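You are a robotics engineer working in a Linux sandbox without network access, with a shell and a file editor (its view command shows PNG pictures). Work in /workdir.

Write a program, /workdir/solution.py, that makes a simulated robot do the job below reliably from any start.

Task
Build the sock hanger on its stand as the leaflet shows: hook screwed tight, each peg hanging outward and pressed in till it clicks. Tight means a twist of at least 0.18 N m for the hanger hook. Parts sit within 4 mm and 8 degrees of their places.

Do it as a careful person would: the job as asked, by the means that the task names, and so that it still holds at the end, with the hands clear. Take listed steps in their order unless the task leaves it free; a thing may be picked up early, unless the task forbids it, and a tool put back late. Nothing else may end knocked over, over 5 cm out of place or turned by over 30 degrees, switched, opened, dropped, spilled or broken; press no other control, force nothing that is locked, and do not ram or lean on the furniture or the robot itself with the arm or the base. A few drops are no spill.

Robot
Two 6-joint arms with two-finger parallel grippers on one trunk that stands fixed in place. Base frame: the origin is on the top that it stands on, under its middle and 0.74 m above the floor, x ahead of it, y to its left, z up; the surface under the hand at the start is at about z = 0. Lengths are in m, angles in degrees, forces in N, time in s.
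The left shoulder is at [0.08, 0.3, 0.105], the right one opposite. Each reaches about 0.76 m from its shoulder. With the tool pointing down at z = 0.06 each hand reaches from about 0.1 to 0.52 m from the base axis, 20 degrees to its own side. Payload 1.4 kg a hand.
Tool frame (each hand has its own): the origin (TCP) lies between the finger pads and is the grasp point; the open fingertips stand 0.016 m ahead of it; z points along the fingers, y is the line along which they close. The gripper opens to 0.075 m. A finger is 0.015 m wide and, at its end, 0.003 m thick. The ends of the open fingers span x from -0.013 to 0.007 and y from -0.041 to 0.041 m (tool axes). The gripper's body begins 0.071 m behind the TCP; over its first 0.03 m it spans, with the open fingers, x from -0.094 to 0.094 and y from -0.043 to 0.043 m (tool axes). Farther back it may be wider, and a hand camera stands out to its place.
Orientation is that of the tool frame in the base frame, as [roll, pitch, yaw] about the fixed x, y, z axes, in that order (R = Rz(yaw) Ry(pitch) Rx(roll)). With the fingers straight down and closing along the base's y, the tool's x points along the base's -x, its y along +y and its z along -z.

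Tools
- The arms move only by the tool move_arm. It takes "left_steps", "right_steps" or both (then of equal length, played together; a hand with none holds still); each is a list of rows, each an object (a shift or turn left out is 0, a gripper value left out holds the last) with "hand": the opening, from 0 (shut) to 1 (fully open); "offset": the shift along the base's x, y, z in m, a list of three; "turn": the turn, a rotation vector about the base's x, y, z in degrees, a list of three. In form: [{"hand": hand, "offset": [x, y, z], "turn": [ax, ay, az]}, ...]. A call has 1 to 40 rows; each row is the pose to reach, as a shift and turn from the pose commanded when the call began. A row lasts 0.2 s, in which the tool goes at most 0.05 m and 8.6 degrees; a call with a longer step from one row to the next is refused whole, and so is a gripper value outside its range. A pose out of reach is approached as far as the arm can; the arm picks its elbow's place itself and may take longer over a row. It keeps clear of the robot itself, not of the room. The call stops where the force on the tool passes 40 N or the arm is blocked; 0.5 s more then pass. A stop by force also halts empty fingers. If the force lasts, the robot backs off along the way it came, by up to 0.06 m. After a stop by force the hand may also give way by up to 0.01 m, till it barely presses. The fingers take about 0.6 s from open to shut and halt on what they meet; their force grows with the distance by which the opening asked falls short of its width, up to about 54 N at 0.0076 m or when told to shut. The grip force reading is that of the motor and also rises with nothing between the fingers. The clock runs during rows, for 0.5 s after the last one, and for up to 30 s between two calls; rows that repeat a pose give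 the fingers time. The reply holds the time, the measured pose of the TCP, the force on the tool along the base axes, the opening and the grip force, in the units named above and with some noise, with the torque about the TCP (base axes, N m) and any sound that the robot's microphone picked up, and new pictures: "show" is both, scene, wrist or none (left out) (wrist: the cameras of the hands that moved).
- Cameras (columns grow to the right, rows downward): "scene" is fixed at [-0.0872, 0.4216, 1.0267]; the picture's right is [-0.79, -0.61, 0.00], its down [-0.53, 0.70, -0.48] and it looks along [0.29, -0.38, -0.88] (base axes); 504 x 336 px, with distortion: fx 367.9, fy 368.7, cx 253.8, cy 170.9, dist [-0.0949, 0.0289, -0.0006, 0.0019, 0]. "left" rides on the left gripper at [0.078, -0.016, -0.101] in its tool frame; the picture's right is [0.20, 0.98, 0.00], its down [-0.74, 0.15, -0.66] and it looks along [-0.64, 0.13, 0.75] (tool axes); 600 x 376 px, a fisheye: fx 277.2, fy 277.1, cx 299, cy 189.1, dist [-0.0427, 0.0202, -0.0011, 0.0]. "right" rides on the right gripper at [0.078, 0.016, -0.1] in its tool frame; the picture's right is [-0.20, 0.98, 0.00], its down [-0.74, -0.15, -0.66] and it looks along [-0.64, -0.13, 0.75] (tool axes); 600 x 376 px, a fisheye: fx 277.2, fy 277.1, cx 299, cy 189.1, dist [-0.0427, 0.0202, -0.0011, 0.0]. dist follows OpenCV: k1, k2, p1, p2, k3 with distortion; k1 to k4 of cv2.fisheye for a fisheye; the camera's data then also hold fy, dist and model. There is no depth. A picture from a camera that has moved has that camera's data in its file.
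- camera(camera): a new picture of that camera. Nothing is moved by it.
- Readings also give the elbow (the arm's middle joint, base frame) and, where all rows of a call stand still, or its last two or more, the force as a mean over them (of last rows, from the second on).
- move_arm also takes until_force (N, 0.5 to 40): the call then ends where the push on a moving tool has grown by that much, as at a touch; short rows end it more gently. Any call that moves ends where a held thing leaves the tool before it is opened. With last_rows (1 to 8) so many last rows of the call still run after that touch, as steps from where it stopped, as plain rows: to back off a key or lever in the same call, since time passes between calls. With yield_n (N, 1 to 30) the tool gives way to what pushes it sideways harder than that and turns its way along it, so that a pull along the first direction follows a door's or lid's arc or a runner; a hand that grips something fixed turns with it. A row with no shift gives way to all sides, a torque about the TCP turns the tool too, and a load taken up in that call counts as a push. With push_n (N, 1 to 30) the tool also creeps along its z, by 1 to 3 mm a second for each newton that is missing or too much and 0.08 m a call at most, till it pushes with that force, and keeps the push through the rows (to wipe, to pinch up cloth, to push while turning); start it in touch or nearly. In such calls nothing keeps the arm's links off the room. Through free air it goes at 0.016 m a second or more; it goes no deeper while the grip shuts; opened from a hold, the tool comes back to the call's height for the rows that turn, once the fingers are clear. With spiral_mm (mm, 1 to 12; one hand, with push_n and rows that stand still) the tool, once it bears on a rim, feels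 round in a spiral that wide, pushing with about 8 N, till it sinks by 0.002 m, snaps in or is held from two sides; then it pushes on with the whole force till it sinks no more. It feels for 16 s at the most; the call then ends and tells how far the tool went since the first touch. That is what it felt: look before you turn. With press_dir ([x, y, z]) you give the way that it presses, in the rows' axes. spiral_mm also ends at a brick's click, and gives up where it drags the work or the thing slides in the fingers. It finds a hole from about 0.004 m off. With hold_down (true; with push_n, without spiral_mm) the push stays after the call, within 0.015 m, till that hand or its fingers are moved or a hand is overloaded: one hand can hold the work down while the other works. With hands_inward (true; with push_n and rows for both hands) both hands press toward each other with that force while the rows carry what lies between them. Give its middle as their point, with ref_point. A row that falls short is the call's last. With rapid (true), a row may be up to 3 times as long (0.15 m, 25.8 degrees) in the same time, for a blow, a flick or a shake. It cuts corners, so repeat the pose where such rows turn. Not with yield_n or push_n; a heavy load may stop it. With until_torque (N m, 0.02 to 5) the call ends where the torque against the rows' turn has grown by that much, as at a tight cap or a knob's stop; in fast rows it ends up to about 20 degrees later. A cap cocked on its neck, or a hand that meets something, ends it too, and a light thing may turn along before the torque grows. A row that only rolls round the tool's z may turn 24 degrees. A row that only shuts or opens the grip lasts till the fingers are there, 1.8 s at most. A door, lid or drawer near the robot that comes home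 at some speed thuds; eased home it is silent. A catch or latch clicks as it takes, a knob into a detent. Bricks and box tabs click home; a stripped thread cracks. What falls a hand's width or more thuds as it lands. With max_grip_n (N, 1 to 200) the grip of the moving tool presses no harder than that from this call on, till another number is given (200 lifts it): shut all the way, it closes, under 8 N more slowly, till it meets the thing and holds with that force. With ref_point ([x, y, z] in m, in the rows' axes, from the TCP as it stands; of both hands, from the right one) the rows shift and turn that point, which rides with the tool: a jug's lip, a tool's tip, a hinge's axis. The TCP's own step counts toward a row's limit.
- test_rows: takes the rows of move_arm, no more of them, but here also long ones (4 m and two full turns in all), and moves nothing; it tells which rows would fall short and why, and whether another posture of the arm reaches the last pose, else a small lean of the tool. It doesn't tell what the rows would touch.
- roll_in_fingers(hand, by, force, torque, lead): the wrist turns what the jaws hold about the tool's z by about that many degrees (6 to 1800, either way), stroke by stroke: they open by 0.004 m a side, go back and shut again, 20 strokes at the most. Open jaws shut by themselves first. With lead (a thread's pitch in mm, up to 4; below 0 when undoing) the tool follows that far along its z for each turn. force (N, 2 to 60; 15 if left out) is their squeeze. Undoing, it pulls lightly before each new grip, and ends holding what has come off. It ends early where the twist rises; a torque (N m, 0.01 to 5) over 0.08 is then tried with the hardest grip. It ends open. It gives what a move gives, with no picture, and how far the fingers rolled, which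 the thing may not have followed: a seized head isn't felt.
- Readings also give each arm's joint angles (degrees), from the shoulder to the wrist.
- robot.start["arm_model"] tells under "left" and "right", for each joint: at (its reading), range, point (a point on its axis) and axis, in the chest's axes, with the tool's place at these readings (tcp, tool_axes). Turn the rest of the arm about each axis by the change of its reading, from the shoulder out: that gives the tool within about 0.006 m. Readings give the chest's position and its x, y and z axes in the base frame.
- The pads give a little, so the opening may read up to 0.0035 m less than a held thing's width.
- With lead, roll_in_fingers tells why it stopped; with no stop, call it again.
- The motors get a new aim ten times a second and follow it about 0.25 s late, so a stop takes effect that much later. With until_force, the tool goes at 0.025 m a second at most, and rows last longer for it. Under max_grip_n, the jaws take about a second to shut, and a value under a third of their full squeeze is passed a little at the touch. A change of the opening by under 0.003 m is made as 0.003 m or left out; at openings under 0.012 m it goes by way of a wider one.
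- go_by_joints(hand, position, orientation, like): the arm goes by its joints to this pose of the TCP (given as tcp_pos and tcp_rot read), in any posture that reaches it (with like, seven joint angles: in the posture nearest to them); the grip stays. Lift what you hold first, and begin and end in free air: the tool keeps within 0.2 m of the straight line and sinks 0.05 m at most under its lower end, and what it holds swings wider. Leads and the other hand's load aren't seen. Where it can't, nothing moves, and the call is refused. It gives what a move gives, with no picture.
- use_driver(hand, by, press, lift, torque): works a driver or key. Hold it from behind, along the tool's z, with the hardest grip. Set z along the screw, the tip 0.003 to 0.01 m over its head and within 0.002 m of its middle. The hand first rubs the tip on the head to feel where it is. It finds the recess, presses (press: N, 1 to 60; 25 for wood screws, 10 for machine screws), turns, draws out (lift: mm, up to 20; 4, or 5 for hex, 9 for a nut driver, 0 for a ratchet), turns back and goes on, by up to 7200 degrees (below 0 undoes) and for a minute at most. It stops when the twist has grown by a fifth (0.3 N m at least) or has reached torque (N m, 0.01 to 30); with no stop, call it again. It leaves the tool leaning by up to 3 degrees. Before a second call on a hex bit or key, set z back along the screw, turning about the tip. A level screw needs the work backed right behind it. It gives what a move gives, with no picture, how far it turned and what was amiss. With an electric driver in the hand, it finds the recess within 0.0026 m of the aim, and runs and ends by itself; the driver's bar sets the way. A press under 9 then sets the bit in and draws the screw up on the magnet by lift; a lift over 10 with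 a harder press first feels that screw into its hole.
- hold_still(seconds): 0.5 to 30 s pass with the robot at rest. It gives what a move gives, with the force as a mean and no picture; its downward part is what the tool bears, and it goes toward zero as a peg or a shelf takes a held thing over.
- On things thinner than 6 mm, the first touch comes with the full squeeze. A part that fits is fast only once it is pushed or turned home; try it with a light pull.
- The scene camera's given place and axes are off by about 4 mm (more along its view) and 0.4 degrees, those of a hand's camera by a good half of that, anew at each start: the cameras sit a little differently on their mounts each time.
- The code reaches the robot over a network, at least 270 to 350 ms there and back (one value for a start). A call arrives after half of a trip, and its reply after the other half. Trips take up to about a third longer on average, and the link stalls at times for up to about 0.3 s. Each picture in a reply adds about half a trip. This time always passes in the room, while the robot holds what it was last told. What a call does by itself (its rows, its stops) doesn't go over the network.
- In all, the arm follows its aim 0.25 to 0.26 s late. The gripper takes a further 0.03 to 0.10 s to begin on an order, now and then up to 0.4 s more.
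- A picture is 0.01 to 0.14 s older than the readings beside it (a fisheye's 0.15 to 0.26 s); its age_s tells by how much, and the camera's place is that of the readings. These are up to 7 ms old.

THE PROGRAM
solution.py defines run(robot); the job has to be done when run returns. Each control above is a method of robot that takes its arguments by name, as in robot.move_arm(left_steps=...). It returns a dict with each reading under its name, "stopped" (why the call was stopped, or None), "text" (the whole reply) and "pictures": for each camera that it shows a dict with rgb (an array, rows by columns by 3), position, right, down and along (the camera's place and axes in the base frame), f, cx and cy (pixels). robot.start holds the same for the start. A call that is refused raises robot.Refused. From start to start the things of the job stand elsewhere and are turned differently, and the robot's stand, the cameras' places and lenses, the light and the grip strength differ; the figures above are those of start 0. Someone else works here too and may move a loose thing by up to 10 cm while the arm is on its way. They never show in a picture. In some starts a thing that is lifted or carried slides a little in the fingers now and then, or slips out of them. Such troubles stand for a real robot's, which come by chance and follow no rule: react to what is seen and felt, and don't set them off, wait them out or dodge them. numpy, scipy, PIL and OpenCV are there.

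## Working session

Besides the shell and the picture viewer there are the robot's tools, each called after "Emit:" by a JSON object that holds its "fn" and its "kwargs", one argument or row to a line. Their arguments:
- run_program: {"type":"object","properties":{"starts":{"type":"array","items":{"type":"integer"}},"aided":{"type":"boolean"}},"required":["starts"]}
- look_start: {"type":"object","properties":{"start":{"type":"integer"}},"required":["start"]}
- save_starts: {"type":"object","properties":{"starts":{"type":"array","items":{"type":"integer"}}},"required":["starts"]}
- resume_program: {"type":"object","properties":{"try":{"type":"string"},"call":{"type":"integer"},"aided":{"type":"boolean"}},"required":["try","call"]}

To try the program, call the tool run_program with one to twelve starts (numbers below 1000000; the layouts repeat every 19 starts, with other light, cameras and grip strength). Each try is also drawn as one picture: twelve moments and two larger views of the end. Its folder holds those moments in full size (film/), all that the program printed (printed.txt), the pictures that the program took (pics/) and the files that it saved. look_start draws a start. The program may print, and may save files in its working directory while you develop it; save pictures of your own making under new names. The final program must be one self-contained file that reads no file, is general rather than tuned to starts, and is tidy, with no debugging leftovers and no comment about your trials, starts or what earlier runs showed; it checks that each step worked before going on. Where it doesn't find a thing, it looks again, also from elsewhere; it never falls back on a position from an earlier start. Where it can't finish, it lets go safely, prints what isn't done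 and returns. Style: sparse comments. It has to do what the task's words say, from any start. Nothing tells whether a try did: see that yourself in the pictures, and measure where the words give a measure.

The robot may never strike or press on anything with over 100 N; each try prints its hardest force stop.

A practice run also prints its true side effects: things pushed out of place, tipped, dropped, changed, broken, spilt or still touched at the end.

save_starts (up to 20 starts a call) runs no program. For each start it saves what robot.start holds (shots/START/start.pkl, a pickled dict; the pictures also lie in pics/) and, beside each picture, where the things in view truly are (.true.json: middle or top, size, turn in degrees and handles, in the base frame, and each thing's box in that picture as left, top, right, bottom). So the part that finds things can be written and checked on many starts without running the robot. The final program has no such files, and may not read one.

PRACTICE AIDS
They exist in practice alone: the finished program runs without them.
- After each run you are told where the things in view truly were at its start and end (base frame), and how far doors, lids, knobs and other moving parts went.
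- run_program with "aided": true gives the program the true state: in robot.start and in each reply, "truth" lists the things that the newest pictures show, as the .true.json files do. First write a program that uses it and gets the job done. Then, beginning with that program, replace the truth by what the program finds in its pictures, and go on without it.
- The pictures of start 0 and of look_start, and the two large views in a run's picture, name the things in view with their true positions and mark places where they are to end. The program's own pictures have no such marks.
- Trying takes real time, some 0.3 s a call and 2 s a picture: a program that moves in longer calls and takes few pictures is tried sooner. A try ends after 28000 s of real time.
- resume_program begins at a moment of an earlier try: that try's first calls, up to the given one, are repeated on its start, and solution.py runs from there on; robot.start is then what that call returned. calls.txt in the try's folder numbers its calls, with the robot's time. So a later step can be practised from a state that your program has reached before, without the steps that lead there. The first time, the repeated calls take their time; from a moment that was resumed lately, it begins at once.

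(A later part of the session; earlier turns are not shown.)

```bash
cd /workdir; ls; wc -l src/*; cat src/h_kinds.py; cat t49.py
```

```text
_e.py
ba.py
ba0.pkl
ba1.pkl
ba2.pkl
ba2.py
build.py
dev.py
ed.py
err0.pkl
exp
fix.pkl
geo.py
kin.py
lg.sh
lib.py
mock.py
models.py
mont.py
o1.txt
o2.txt
old
pick.py
pics
runs
shots
sim.py
solution.py
spheres.npy
src
start0
t1.py
t10.py
t11.py
t12.py
t13.py
t14.py
t15.py
t16.py
t17.py
t18.py
t19.py
t2.py
t20.py
t21.py
t22.py
t23.py
t24.py
t25.py
t26.py
t27.py
t28.py
t29.py
t3.py
t30.py
t31.py
t32.py
t33.py
t34.py
t35.py
t36.py
t37.py
t38.py
t39.py
t4.py
t40.py
t41.py
t42.py
t43.py
t44.py
t45.py
t46.py
t47.py
t48.py
t49.py
t5.py
t6.py
t7.py
t8.py
t9.py
undef.py
v
zoom.py
    99 src/a_geom.py
   152 src/b_shape.py
   172 src/c_view.py
   136 src/d_fit.py
   126 src/e_parts.py
    97 src/f_chain.py
   235 src/g_hand.py
    67 src/h_kinds.py
   220 src/i_world.py
    99 src/j_plan.py
   266 src/k_skills.py
   143 src/l_choose.py
   170 src/m_job.py
   203 src/n_fasten.py
    91 src/o_run.py
    84 src/z_dev.py
  2360 total


# ---------------------------------------------------------------- kinds of part, and ways to hold them

class Grasp:
    """The tool's pose in a part's frame, from where the fingertips end (mm) and how the tool points (degrees).
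    A rough grasp only serves to carry the part to where it can be taken better."""

    def __init__(self, tip, heading, tilt, width, cost=0.0, spare=7, frame=np.eye(4), rough=False):
        R = aim(heading * DEG, tilt * DEG)
        low = (6 if tilt >= 0 else -6) * R[2, 0]
        self.T = frame @ pose((np.array(tip) - R @ (1, 0, 15.5) - low * UP) * MM, R)
        self.width, self.open, self.cost = width * MM, (width + 2 * spare) * MM, cost
        self.name, self.rough = (tuple(tip), heading, tilt), rough


class Kind:
    """hover: how far over its grasp a hand stops to look; lift: how far the part first goes straight up;
    entry: how far over its place it may first catch; tip: the point of it that has to find the way in;
    proud: how far over its place it rests until it is screwed or pressed home; held: its doubt in the fingers."""

    def __init__(self, name, shape, count, hover, lift, entry, tip, grasps, period=2 * math.pi, proud=0.0,
                 held=doubt(1.5, 0.5, 1.5, 0.6, 3, 0.8)):
        self.name, self.shape, self.count, self.period, self.proud, self.held = name, shape, count, period, proud, held
        self.hover, self.lift, self.entry, self.tip = hover, lift, entry, np.array(tip)
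        self.grasps = sorted(grasps, key=lambda g: g.cost)
        self.rests = [pose((0, 0, -shape.box[0][2]))]

    def rested(self, T):
        """The nearest pose in which the part rests on the table."""
        rest = max(self.rests, key=lambda rest: rest[2, :3] @ T[2, :3])
        turned = flat(0, 0, 0, yaw_of(T @ inv(rest))) @ rest
        return shift(*(apply(T, self.shape.middle) - apply(turned, self.shape.middle))[:2], 0) @ turned


def lean_cost(tilt, best):
    return abs(tilt - best) / 20 + max(0, -tilt) / 20


def hook_grasp(quarter, tilt):
    """By the ring's faces for an even quarter, by its rim for an odd one."""
    x, y = rot(UP * quarter * math.pi / 2)[:2, 0] * 8
    z, width = ((68, 8), (55, 54.5))[quarter % 2]
    return Grasp((x, y, z), 90 * quarter, tilt, width, lean_cost(tilt, 40), 10.2)


ARMS = Kind("arm", ARM, 8, 0.04, 0.022, 0.0112, (0.003, 0, 0), [
    Grasp((x, 0, 2), heading, tilt, 11.7, lean_cost(tilt, 20) + abs(x - 38) / 15 + heading / 400)
    for x in (38, 26, 56, 12, 70) for heading in (0, 180) for tilt in range(-20, 46, 10)] + [
    Grasp((0, 0, -2.5), heading, tilt, 13, 2 + abs(roll) / 6 + lean_cost(tilt, 10) + abs(x - 45) / 30, 6,
          pose((x * MM, 0, 0.0058 + abs(roll) * 4e-5), rot((roll * DEG, 0, 0))), rough=True)
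    for x in (45, 68, 20) for heading in (0, 180) for tilt in (-10, 5, 20, 35) for roll in (-24, -16, -8, 8, 16, 24)])
HUBS = Kind("hub", HUB, 1, 0.05, 0.025, 0.0138, (0, 0, 0), [
    Grasp((0, 0, 33.5), heading, tilt, 14.1, lean_cost(tilt, 25), 10)
    for heading in range(0, 360, 15) for tilt in range(5, 46, 10)], 45 * DEG)
COVERS = Kind("cover", COVER, 1, 0.04, 0.025, 0.030, (0, 0, 0), [
    Grasp((0, 0, 5.5), heading, tilt, 27.4, lean_cost(tilt, 25), 10)
    for heading in range(0, 360, 15) for tilt in range(5, 46, 10)], 0.0)
HOOKS = Kind("hook", HOOK, 1, 0.045, 0.02, 0.012, (0, 0, 0), [
    hook_grasp(quarter, tilt) for quarter in range(4) for tilt in range(20, 56, 5)], proud=0.0082)
PEGS = Kind("peg", PEG, 8, 0.035, 0.026, 0.013, (0, 0, -0.011), [
    Grasp((x, 0, 1.5), heading, tilt, 11.7, x / 25 + lean_cost(tilt, 25), 6)
    for x in (3, 17) for heading in (0, 180) for tilt in range(-25, 76, 10)] + [
    Grasp((0, 0, 0), heading, tilt, 19.7, 1 + lean / 7 + lean_cost(tilt, 25), 6, pose((0.021, 0, z), rot((0, -lean * DEG, 0))))
    for lean, z in ((0, 0.0085), (7, 0.0095)) for heading in (90, 270) for tilt in range(-25, 76, 10)],
    proud=0.0035, held=doubt(0.6, 0.25, 0.6, 0.3, 1.0, 0.3))
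KINDS = (HUBS, ARMS, COVERS, HOOKS, PEGS)
from sim import *
job=setup(0); h=job.hands[0]
for kind in KINDS:
    bad=[]
    for g in kind.grasps:
        if g.rough: continue
        gap=min(Obstacles([(kind.shape,shift(*d))]).gap(h.shapes(g.T,g.width+.002)[:4],.002,-1) for d in [(0,0,0),(.0015,0,.001),(-.0015,0,.001)])
        if gap<-.0001: bad.append((np.round(g.name[0]).astype(int).tolist(),g.name[1],g.name[2],round(gap*1000,1)))
    print(kind.name,len(kind.grasps),len(bad),bad[:30])
```

```bash
cd /workdir; cat src/a_geom.py src/b_shape.py src/e_parts.py src/f_chain.py
```

```text
import contextlib
import copy
import math

import cv2
import numpy as np
from scipy.linalg import block_diag
from scipy.optimize import linear_sum_assignment
from scipy.sparse.csgraph import dijkstra
from scipy.spatial import ConvexHull
from scipy.spatial.distance import cdist
from scipy.spatial.transform import Rotation

MM = 0.001
DEG = math.pi / 180
UP = np.array([0.0, 0.0, 1.0])
HANDS = ("left", "right")
norm = np.linalg.norm
inv = np.linalg.inv


# ---------------------------------------------------------------- poses

def rot(v):
    return cv2.Rodrigues(np.array(v, float))[0]


def rotvec(R):
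    return Rotation.from_matrix(R[:3, :3]).as_rotvec()


def pose(p=(0, 0, 0), R=None):
    T = np.eye(4)
    T[:3, 3] = p
    if R is not None:
        T[:3, :3] = R
    return T


def flat(x, y, z, yaw=0.0):
    return pose((x, y, z), rot((0, 0, yaw)))


def shift(x, y, z):
    return pose((x, y, z))


def raised(T, dz):
    return shift(0, 0, dz) @ T


def swung(T, centre, angle):
    return pose(centre) @ flat(0, 0, 0, angle) @ pose(-centre) @ T


def apply(T, P):
    return np.asarray(P) @ T[:3, :3].T + T[:3, 3]


def nudge(T, d):
    return T @ pose(d[:3], rot(d[3:]))


def between(A, B):
    D = inv(A) @ B
    return np.r_[D[:3, 3], rotvec(D)]


def blend(A, B, s):
    R = rot(s * rotvec(B[:3, :3] @ A[:3, :3].T)) @ A[:3, :3]
    return pose(A[:3, 3] + s * (B[:3, 3] - A[:3, 3]), R)


def yaw_of(T):
    return math.atan2(T[1, 0], T[0, 0])


def heading_of(T):
    """Of a tool: the level direction from its camera to its fingers."""
    return math.atan2(-T[0, 1], T[1, 1])


def tilt_of(T):
    return math.acos(min(1.0, max(-1.0, T[2, 2])))


def wrap(a, period=2 * math.pi):
    return (a + period / 2) % period - period / 2


def square_up(R):
    u, _, vt = np.linalg.svd(np.array(R, float))
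    return u @ vt


def aim(heading, tilt=0.0):
    """Tool axes with the camera behind the fingers along the heading, and the fingers leaning ahead."""
    return rot((0, 0, heading)) @ rot((0, -tilt, 0)) @ np.diag([-1.0, 1.0, -1.0])


# ---------------------------------------------------------------- shapes

def circle(r, n=24, at=(0, 0), phase=0.0):
    a = phase + np.arange(n) * 2 * math.pi / n
    return np.c_[at[0] + r * np.cos(a), at[1] + r * np.sin(a)]


def rect(x0, x1, y0, y1):
    return np.array([[x0, y0], [x1, y0], [x1, y1], [x0, y1]], float)


def square(half, x=0.0):
    return rect(x - half, x + half, -half, half)


class Shape:
    """Edge samples (for fitting) and convex solids (for hiding) of a part. Built in mm, kept in m."""

    def __init__(self, colour, step=2.0):
        self.colour, self.step = colour, step
        self.rows, self.solids, self.corners = [], [], []

    def edge(self, a, b, n1, n2, smooth=False, T=None, count=None):
        a, b, n1, n2 = (np.array(v, float) for v in (a, b, n1, n2))
        if T is not None:
            a, b, n1, n2 = apply(T, a), apply(T, b), T[:3, :3] @ n1, T[:3, :3] @ n2
        length = norm(b - a)
        count = count or max(1, int(round(length, 1) / self.step + 0.317))
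        for s in (np.arange(count) + 0.5) / count:
            self.rows.append(np.r_[(a + s * (b - a)) * MM, (b - a) / length, n1, n2, smooth])

    def prism(self, poly, z0, z1, smooth=False, T=None, edges="tbs", solid=True, hole=False):
        poly = np.array(poly, float)
        d = np.roll(poly, -1, 0) - poly
        out = np.c_[d[:, 1], -d[:, 0], np.zeros(len(d))] / norm(d, axis=1)[:, None]
        side = -out if hole else out
        for i, (a, b) in enumerate(zip(poly, np.roll(poly, -1, 0))):
            if "t" in edges:
                self.edge((*a, z1), (*b, z1), UP, side[i], T=T)
            if "b" in edges:
                self.edge((*a, z0), (*b, z0), -UP, side[i], T=T)
            if "s" in edges:
                self.edge((*a, z0), (*a, z1), side[i - 1], side[i], smooth, T)
        if solid and not hole:
            A = np.vstack([out, UP, -UP])
            b = np.r_[(out[:, :2] * poly).sum(1), z1, -z0]
            V = np.vstack([np.c_[poly, np.full(len(poly), z)] for z in (z0, z1)])
            if T is not None:
                A = A @ T[:3, :3].T
                b, V = b + A @ T[:3, 3], apply(T, V)
            self.solids.append((A, b * MM))
            self.corners.append(V * MM)

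    def loft(self, sections, edges=True):
        """Joins outlines with the same number of corners, each listed round the same way."""
        sections = np.array(sections, float)
        for k, (lo, hi) in enumerate(zip(sections, sections[1:])):
            V = np.vstack([lo, hi])
            planes = np.unique(ConvexHull(V).equations.round(6), axis=0)
            self.solids.append((planes[:, :3], -planes[:, 3] * MM))
            self.corners.append(V * MM)
            side = np.cross(np.roll(hi, -1, 0) - lo, np.roll(lo, -1, 0) - hi)
            centres = (lo + hi + np.roll(lo + hi, -1, 0)) / 4
            side *= (np.sign(((centres - V.mean(0)) * side).sum(1)) / norm(side, axis=1))[:, None]
            end = (lo.mean(0) - hi.mean(0)) / norm(lo.mean(0) - hi.mean(0))
            for i in range(len(lo) if edges else 0):
                self.edge(lo[i], hi[i], side[i - 1], side[i])
                if k == 0:
                    self.edge(lo[i - 1], lo[i], side[i - 1], end)

    def cylinder(self, r, z0, z1, n=20, at=(0, 0), **kw):
        self.prism(circle(r, n, at), z0, z1, smooth=True, **kw)

    def wire(self, r, points):
        for a, b in zip(np.array(points, float), np.array(points, float)[1:]):
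            z = (b - a) / norm(b - a)
            self.cylinder(r, 0, norm(b - a), 12, T=pose(a, np.array([np.cross((0, 1, 0), z), (0, 1, 0), z]).T), edges="s")

    def done(self):
        M = np.array(self.rows)
        self.P, self.along, self.N1, self.N2 = (M[:, i:i + 3].copy() for i in (0, 3, 6, 9))
        self.smooth = M[:, 12] > 0
        self.A = np.vstack([s[0] for s in self.solids])
        self.b = np.concatenate([s[1] for s in self.solids])
        self.first = np.cumsum([0] + [len(s[1]) for s in self.solids[:-1]])
        V = np.vstack(self.corners)
        self.ribs = [np.vstack([C, (C + np.roll(C, 1, 0)) / 2, (C + np.roll(C, len(C) // 2, 0)) / 2]) for C in self.corners]
        self.middle = (V.min(0) + V.max(0)) / 2
        self.radius = norm(V - self.middle, axis=1).max()
        self.box = V.min(0), V.max(0)
        self.probes = np.vstack([V, self.P])
        self.probes = self.probes[np.unique(np.rint(self.probes / 0.003), axis=0, return_index=True)[1]]
        return self

    def distance(self, P, cap):
        """About how far the nearest of the points is from this shape, up to the cap; below 0 if inside."""
        P = P[((P > self.box[0] - cap) & (P < self.box[1] + cap)).all(1)]
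        if len(P) == 0:
            return cap
        return min(cap, float(np.maximum.reduceat(P @ self.A.T - self.b, self.first, axis=1).min()))

    def hides(self, eye, P, grow=-0.00015):
        """Which of the points lie behind this shape, seen from the eye (all in its own frame)."""
        D = P - eye
        s = np.clip((D @ (self.middle - eye)) / (D * D).sum(1), 0, 1)
        near = norm(eye + s[:, None] * D - self.middle, axis=1) < self.radius + max(grow, 0)
        hidden = np.zeros(len(P), bool)
        if near.any():
            den = (D[near] @ self.A.T).astype(np.float32)
            den[np.abs(den) < 1e-9] = 1e-9
            t = (self.b + grow - self.A @ eye).astype(np.float32) / den
            enter = np.maximum.reduceat(np.where(den < 0, t, 0), self.first, axis=1)
            leave = np.minimum.reduceat(np.where(den > 0, t, 1), self.first, axis=1)
            hidden[near] = (np.maximum(enter, 0) < np.minimum(leave, 1)).any(1)
        return hidden

    def facing(self, eye):
        V = eye - self.P
        f1, f2 = (V * self.N1).sum(1) > 0, (V * self.N2).sum(1) > 0
        return np.where(self.smooth, f1 != f2, f1 | f2)


class Obstacles:
    """Placed shapes, and walls at the two sides."""

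    def __init__(self, placed, sides=(-9.0, 9.0)):
        self.placed, self.sides = list(placed), sides
        self.centres = np.array([apply(T, s.middle) for s, T in self.placed]).reshape(-1, 3)
        self.radii = np.array([s.radius for s, _ in self.placed])

    def off_walls(self, y):
        return min(np.min(y) - self.sides[0], self.sides[1] - np.max(y))

    def gap(self, placed, cap=0.02, enough=0.0):
        """The least distance of some placed shapes from these, up to the cap."""
        for a, A in placed:
            middle = apply(A, a.middle)
            if self.off_walls(middle[1]) < a.radius + cap:
                cap = min(cap, self.off_walls(apply(A, a.probes)[:, 1]))
            for k in np.flatnonzero(norm(self.centres - middle, axis=1) < self.radii + a.radius + cap):
                b, B = self.placed[k]
                M = inv(A) @ B
                cap = b.distance(apply(inv(M), a.probes), a.distance(apply(M, b.probes), cap))
                if cap <= enough:
                    return cap
        return cap


def lowest(placed):
    return min((s.probes @ T[2, :3]).min() + T[2, 3] for s, T in placed)



# ---------------------------------------------------------------- the parts, as measured (mm)

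SIDEWAYS = pose(R=rot((math.pi / 2, 0, 0)))


def arm_shape():
    """Origin under the round hole, x toward the head."""
    s = Shape("teal")
    s.prism(rect(-7.5, 82, -5.85, 5.85), 0, 11.6)
    s.prism(rect(82, 99.1, -8.6, 8.6), 0, 14.5)
    s.prism(square(3.5, 90.5), 0, 14.5, edges="t", hole=True)
    s.prism(circle(2.85, 10), 0, 11.6, edges="t", hole=True)
    return s.done()


def hub_shape():
    """Origin under the foot, x toward a pin."""
    s = Shape("blue")
    s.cylinder(14, 0, 14, edges="")
    s.cylinder(44.8, 14, 20, 64)
    s.cylinder(20, 20, 31.8, 40)
    s.cylinder(7.04, 31.8, 48.8, 16)
    s.cylinder(3.9, 48.8, 61, 12, edges="s")
    s.cylinder(3, 61, 62, 12, edges="t")
    for k in range(8):
        s.prism([[24.9, -3], [41.9, -10], [41.9, 10], [24.9, 3]], 20, 31.2, T=flat(0, 0, 0, (k + 0.5) * 45 * DEG))
        s.cylinder(1.3, 20, 28.9, 8, at=(30, 0), T=flat(0, 0, 0, k * 45 * DEG), edges="t")
    return s.done()


def cover_shape():
    s = Shape("blue")
    s.cylinder(44.8, 0, 3.8, 64)
    s.cylinder(13.7, 3.8, 18.3, 32)
    s.prism(circle(7.5, 20), 0, 18.3, edges="t", hole=True)
    return s.done()


def hook_shape():
    """Origin under the cap, the ring in the x-z plane."""
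    s = Shape("white")
    s.cylinder(13.05, 0, 13.8, 12)
    s.loft([np.c_[circle(r, 12), np.full(12, z)] for r, z in ((13.05, 13.8), (4, 21))], edges=False)
    ring = [(23.5 * math.cos(a), 0, 62.5 + 23.5 * math.sin(a)) for a in np.linspace(-40, 200, 9) * DEG]
    s.wire(4, [(0, 0, 21), (0, 0, 32)] + ring)
    return s.done()


def peg_shape():
    """Origin on the pin's axis under the block, x toward the clip."""
    s = Shape("yellow", 1.5)
    s.prism([[-6.9, 0], [12.8, 0], [12.05, 7.2], [-6.9, 7.2]], -5.88, 5.88, T=SIDEWAYS)
    s.prism(square(2.76), -10, 0)
    leg = np.array([[14.9, -18.7], [19.9, -18.7], [14.55, 15.4], [11.15, 15.4]])
    s.prism(leg, -5.83, 5.83, T=SIDEWAYS)
    s.prism(([42, 0] + leg * [-1, 1])[::-1], -5.83, 5.83, T=SIDEWAYS)
    s.prism([[14.1, -52], [27.9, -52], [27.1, -18.7], [14.9, -18.7]], -5.83, 5.83, T=SIDEWAYS)
    return s.done()


def stand_shape():
    s = Shape(None, 3.0)
    s.prism(square(69.9), 0, 12.6)
    s.prism(square(30), 12.6, 83.8)
    s.prism(square(15.7), 0, 83.8, edges="t", hole=True)
    outer, inner = (circle(r, 32, phase=-2.7 * DEG) for r in (94.4, 80.1))
    s.prism(outer, 80, 89.7, smooth=True, solid=False)
    s.prism(inner, 80, 89.7, edges="tb", hole=True)
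    for i in range(32):
        s.prism([inner[i - 1], outer[i - 1], outer[i], inner[i]], 80, 89.7, edges="")
    for k in range(4):
        s.prism(rect(30, 82, -8.9, 8.9), 68.2, 79.5, T=flat(0, 0, 0, k * 90 * DEG))
    return s.done()


def rack_shape():
    """Origin under the pin of the first peg, x as the pegs face."""
    s = Shape(None, 3.0)
    s.prism(rect(4.7, 109.1, -17, 250), 0, 7.7)
    for x in (0, 72):
        s.prism(rect(x + 7.1, x + 34.9, -14.7, 165.1), 7.7, 27.1)
    return s.done()


def leaflet_shape():
    s, lean, front = Shape(None, 8.0), pose(R=rot((0, 28 * DEG, 0))), (-1, 0, 0)
    s.prism(rect(0, 1, -211, 211), 0, 300, T=lean)
    for y in (-102, 0, 102):
        s.edge((0, y, 15), (0, y, 260), front, front, T=lean, count=16)
    s.edge((0, -195, 140), (0, 195, 140), front, front, T=lean, count=24)
    s.prism([[1, 0], [200, 0], [141, 264]], -211, 211, T=SIDEWAYS, edges="")
    return s.done()


def finger_shape(side):
    """In the tool's axes, with the gripping face at y = 0."""
    s = Shape(None, 1.5)
    s.loft([[(near, side * back, z), (near, side * thick, z), (far, side * thin, z), (far, 0, z)]
            for z, near, far, back, thick, thin in
            ((14.8, 7, -5, 0, 2.7, 2.7), (-12.75, 7, -26.6, 0.66, 7.3, 2.7), (-50, 7, -45, 3.1, 22.8, 7.3))])
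    return s.done()


def box_shape(*boxes):
    s = Shape(None, 4.0)
    for x0, x1, y0, y1, z0, z1 in boxes:
        s.prism(rect(x0, x1, y0, y1), z0, z1)
    return s.done()


ARM, HUB, COVER, HOOK, PEG = arm_shape(), hub_shape(), cover_shape(), hook_shape(), peg_shape()
STAND, RACK, LEAFLET = stand_shape(), rack_shape(), leaflet_shape()
PEGS_IN_RACK = [shift(0.072 * row, 0.05 * k, 0.0602) for row in range(2) for k in range(4)]
HOOK_ON_RACK = shift(0.057, 0.230, 0.008)
FINGERS = {side: finger_shape(side) for side in (1, -1)}
FINGER_BASES = {side: box_shape((-65, 7, *sorted((0, side * 23)), -62, -48), (-90, 7, *sorted((0, side * 23)), -72, -56))
                for side in (1, -1)}
WRIST = box_shape((-92, 7, -45, 45, -100, -62), (-78, -10, -34, 34, -220, -100))
CAMERA = box_shape((-15, 15, -15, 15, -26, 2))
CAMERA_ROD = box_shape((-15, 85, -22, 22, -128, -108))
LINK = box_shape((-40, 300, -38, 38, -38, 38))
ROOM = box_shape((-30, 30, -30, 30, 0, 140))
POST = box_shape((-50, 50, -50, 50, 0, 150), (-40, 40, -105, 105, 0, 8))
MAST = box_shape((-45, 45, -45, 45, 0, 60), (-35, 35, -35, 35, 60, 600))


# ---------------------------------------------------------------- an arm's joints

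# The robot refuses poses in which these balls meet: link, place on it, radius (mm).
BALLS = np.array([
    (0, 0, 0, 29, 45), (0, -3, 0, 65, 46), (1, -3, 0, 9, 57), (1, 25, 0, 6, 56), (1, 71, 0, 13, 51), (1, 111, 0, 6, 43),
    (1, 170, 0, 0, 44), (1, 215, 0, 0, 44), (1, 260, 0, 0, 56), (2, 26, 0, 56, 81), (2, 115, 0, 43, 44), (2, 168, 0, 26, 42),
    (2, 198, 0, 0, 43), (2, 257, 0, -10, 56), (3, 76, 0, 59, 41), (3, 69, 0, 8, 37), (4, -40, 0, -145, 32),
    (4, -75, 58, -57, 11), (4, -75, -58, -57, 11), (4, 0, 55, -56, 9), (4, 0, -55, -56, 9), (4, 89, 19, -108, 10),
    (4, 40, 3, -117, 8), (4, 2, 38, 8, 6), (4, 2, -38, 8, 6), (4, 0, 0, 8, 8)], float)


def apart(A, B):
    return float((cdist(A[:, :3], B[:, :3]) - A[:, 3:] - B[:, 3]).min())


def angle_about(axis, a, b):
    return math.atan2(axis @ np.cross(a, b), a @ b - (a @ axis) * (b @ axis))


class Chain:
    """A turning base, three pitch joints and two crossing wrist joints."""

    def __init__(self, model, chest):
        self.use = use = [i for i, (lo, hi) in enumerate(model["range"]) if hi > lo]
        self.at = np.array(model["at"])[use] * DEG
        self.lo, self.hi = np.array(model["range"])[use].T * DEG
        self.point = np.array(model["point"])[use] + chest
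        self.axis = np.array(model["axis"])[use]
        self.axis /= norm(self.axis, axis=1)[:, None]
        self.home = pose(np.array(model["tcp"]) + chest, square_up(np.array(model["tool_axes"]).T))
        self.wrist = self.point[5] + self.axis[5] * (self.axis[5] @ (self.point[4] - self.point[5]))
        self.base = self.point[0]
        bend = angle_about(self.axis[1], *np.diff(self.point[1:4], axis=0))
        self.lo[2] = max(self.lo[2], self.at[2] - bend + 16 * DEG)

    def frames(self, q):
        """The tool's pose, and each joint's place and axis."""
        M, points, axes = np.eye(4), [], []
        for p, a, turn in zip(self.point, self.axis, q - self.at):
            points.append(apply(M, p))
            axes.append(M[:3, :3] @ a)
            R = rot(a * turn)
            M = M @ pose(p - R @ p, R)
        return M @ self.home, np.array(points), np.array(axes)

    def tool(self, q):
        return self.frames(q)[0]

    def wrist_at(self, T):
        return apply(T @ inv(self.home), self.wrist)

    def solve(self, T):
        """Joint angles for a pose, within their ranges or not; None if it is too far away."""
        p, a, n = self.point, self.axis, self.axis[1]
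        M = T @ inv(self.home)
        first = angle_about(a[0], self.wrist - p[0], apply(M, self.wrist) - p[0])
        back = rot(-a[0] * first)
        R, wrist = back @ M[:3, :3], p[0] + back @ (apply(M, self.wrist) - p[0])
        roll = R @ a[5]
        pitch = angle_about(n, a[5], roll)
        P = rot(n * pitch)
        fifth = angle_about(a[4], a[5], P.T @ roll)
        sixth = angle_about(a[5], a[4], (P @ rot(a[4] * fifth)).T @ R @ a[4])
        upper, fore, span = p[2] - p[1], p[3] - p[2], wrist + P @ (p[3] - self.wrist) - p[1]
        bend = (span @ span - upper @ upper - fore @ fore) / (2 * norm(upper) * norm(fore))
        if not -0.99 < bend < 1.15:
            return None
        now = angle_about(n, upper, fore)
        third = math.copysign(math.acos(min(bend, 0.99)), now) - now
        second = angle_about(n, upper + rot(n * third) @ fore, span)
        q = self.at + [first, second, third, pitch - second - third, fifth, sixth]
        middle = (self.lo + self.hi) / 2
        return middle + wrap(q - middle)

    def links(self, q):
        """Frames of the base, the upper arm, the forearm, the wrist and the tool."""
        T, points, axes = self.frames(q)
        joints, frames = [*points[1:4], self.wrist_at(T)], []
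        for start, x in [(self.base * (1, 1, 0), np.cross(axes[1], UP))] + [(a, b - a) for a, b in zip(joints, joints[1:])]:
            frames.append(pose(start, np.array([x / norm(x), axes[1], np.cross(x / norm(x), axes[1])]).T))
        return np.array(frames + [T])

    def balls(self, q):
        F, local = self.links(q)[BALLS[:, 0].astype(int)], BALLS[:, 1:4] * (MM, -MM * np.sign(self.base[1]), MM)
        return np.c_[np.einsum("nij,nj->ni", F[:, :3, :3], local) + F[:, :3, 3], BALLS[:, 4] * MM]

    def room(self, q):
        """How far the joints are from the ends of their ranges, or from folding the gripper against the arm."""
        if q is None:
            return -math.pi
        room = float(min((q - self.lo).min(), (self.hi - q).min()))
        if room > -12 * DEG and q[2] > 115 * DEG:
            balls = self.balls(q)
            room = min(room, (apart(balls[:7], balls[16:]) - 0.001) * DEG / 0.0015)
        return room
```

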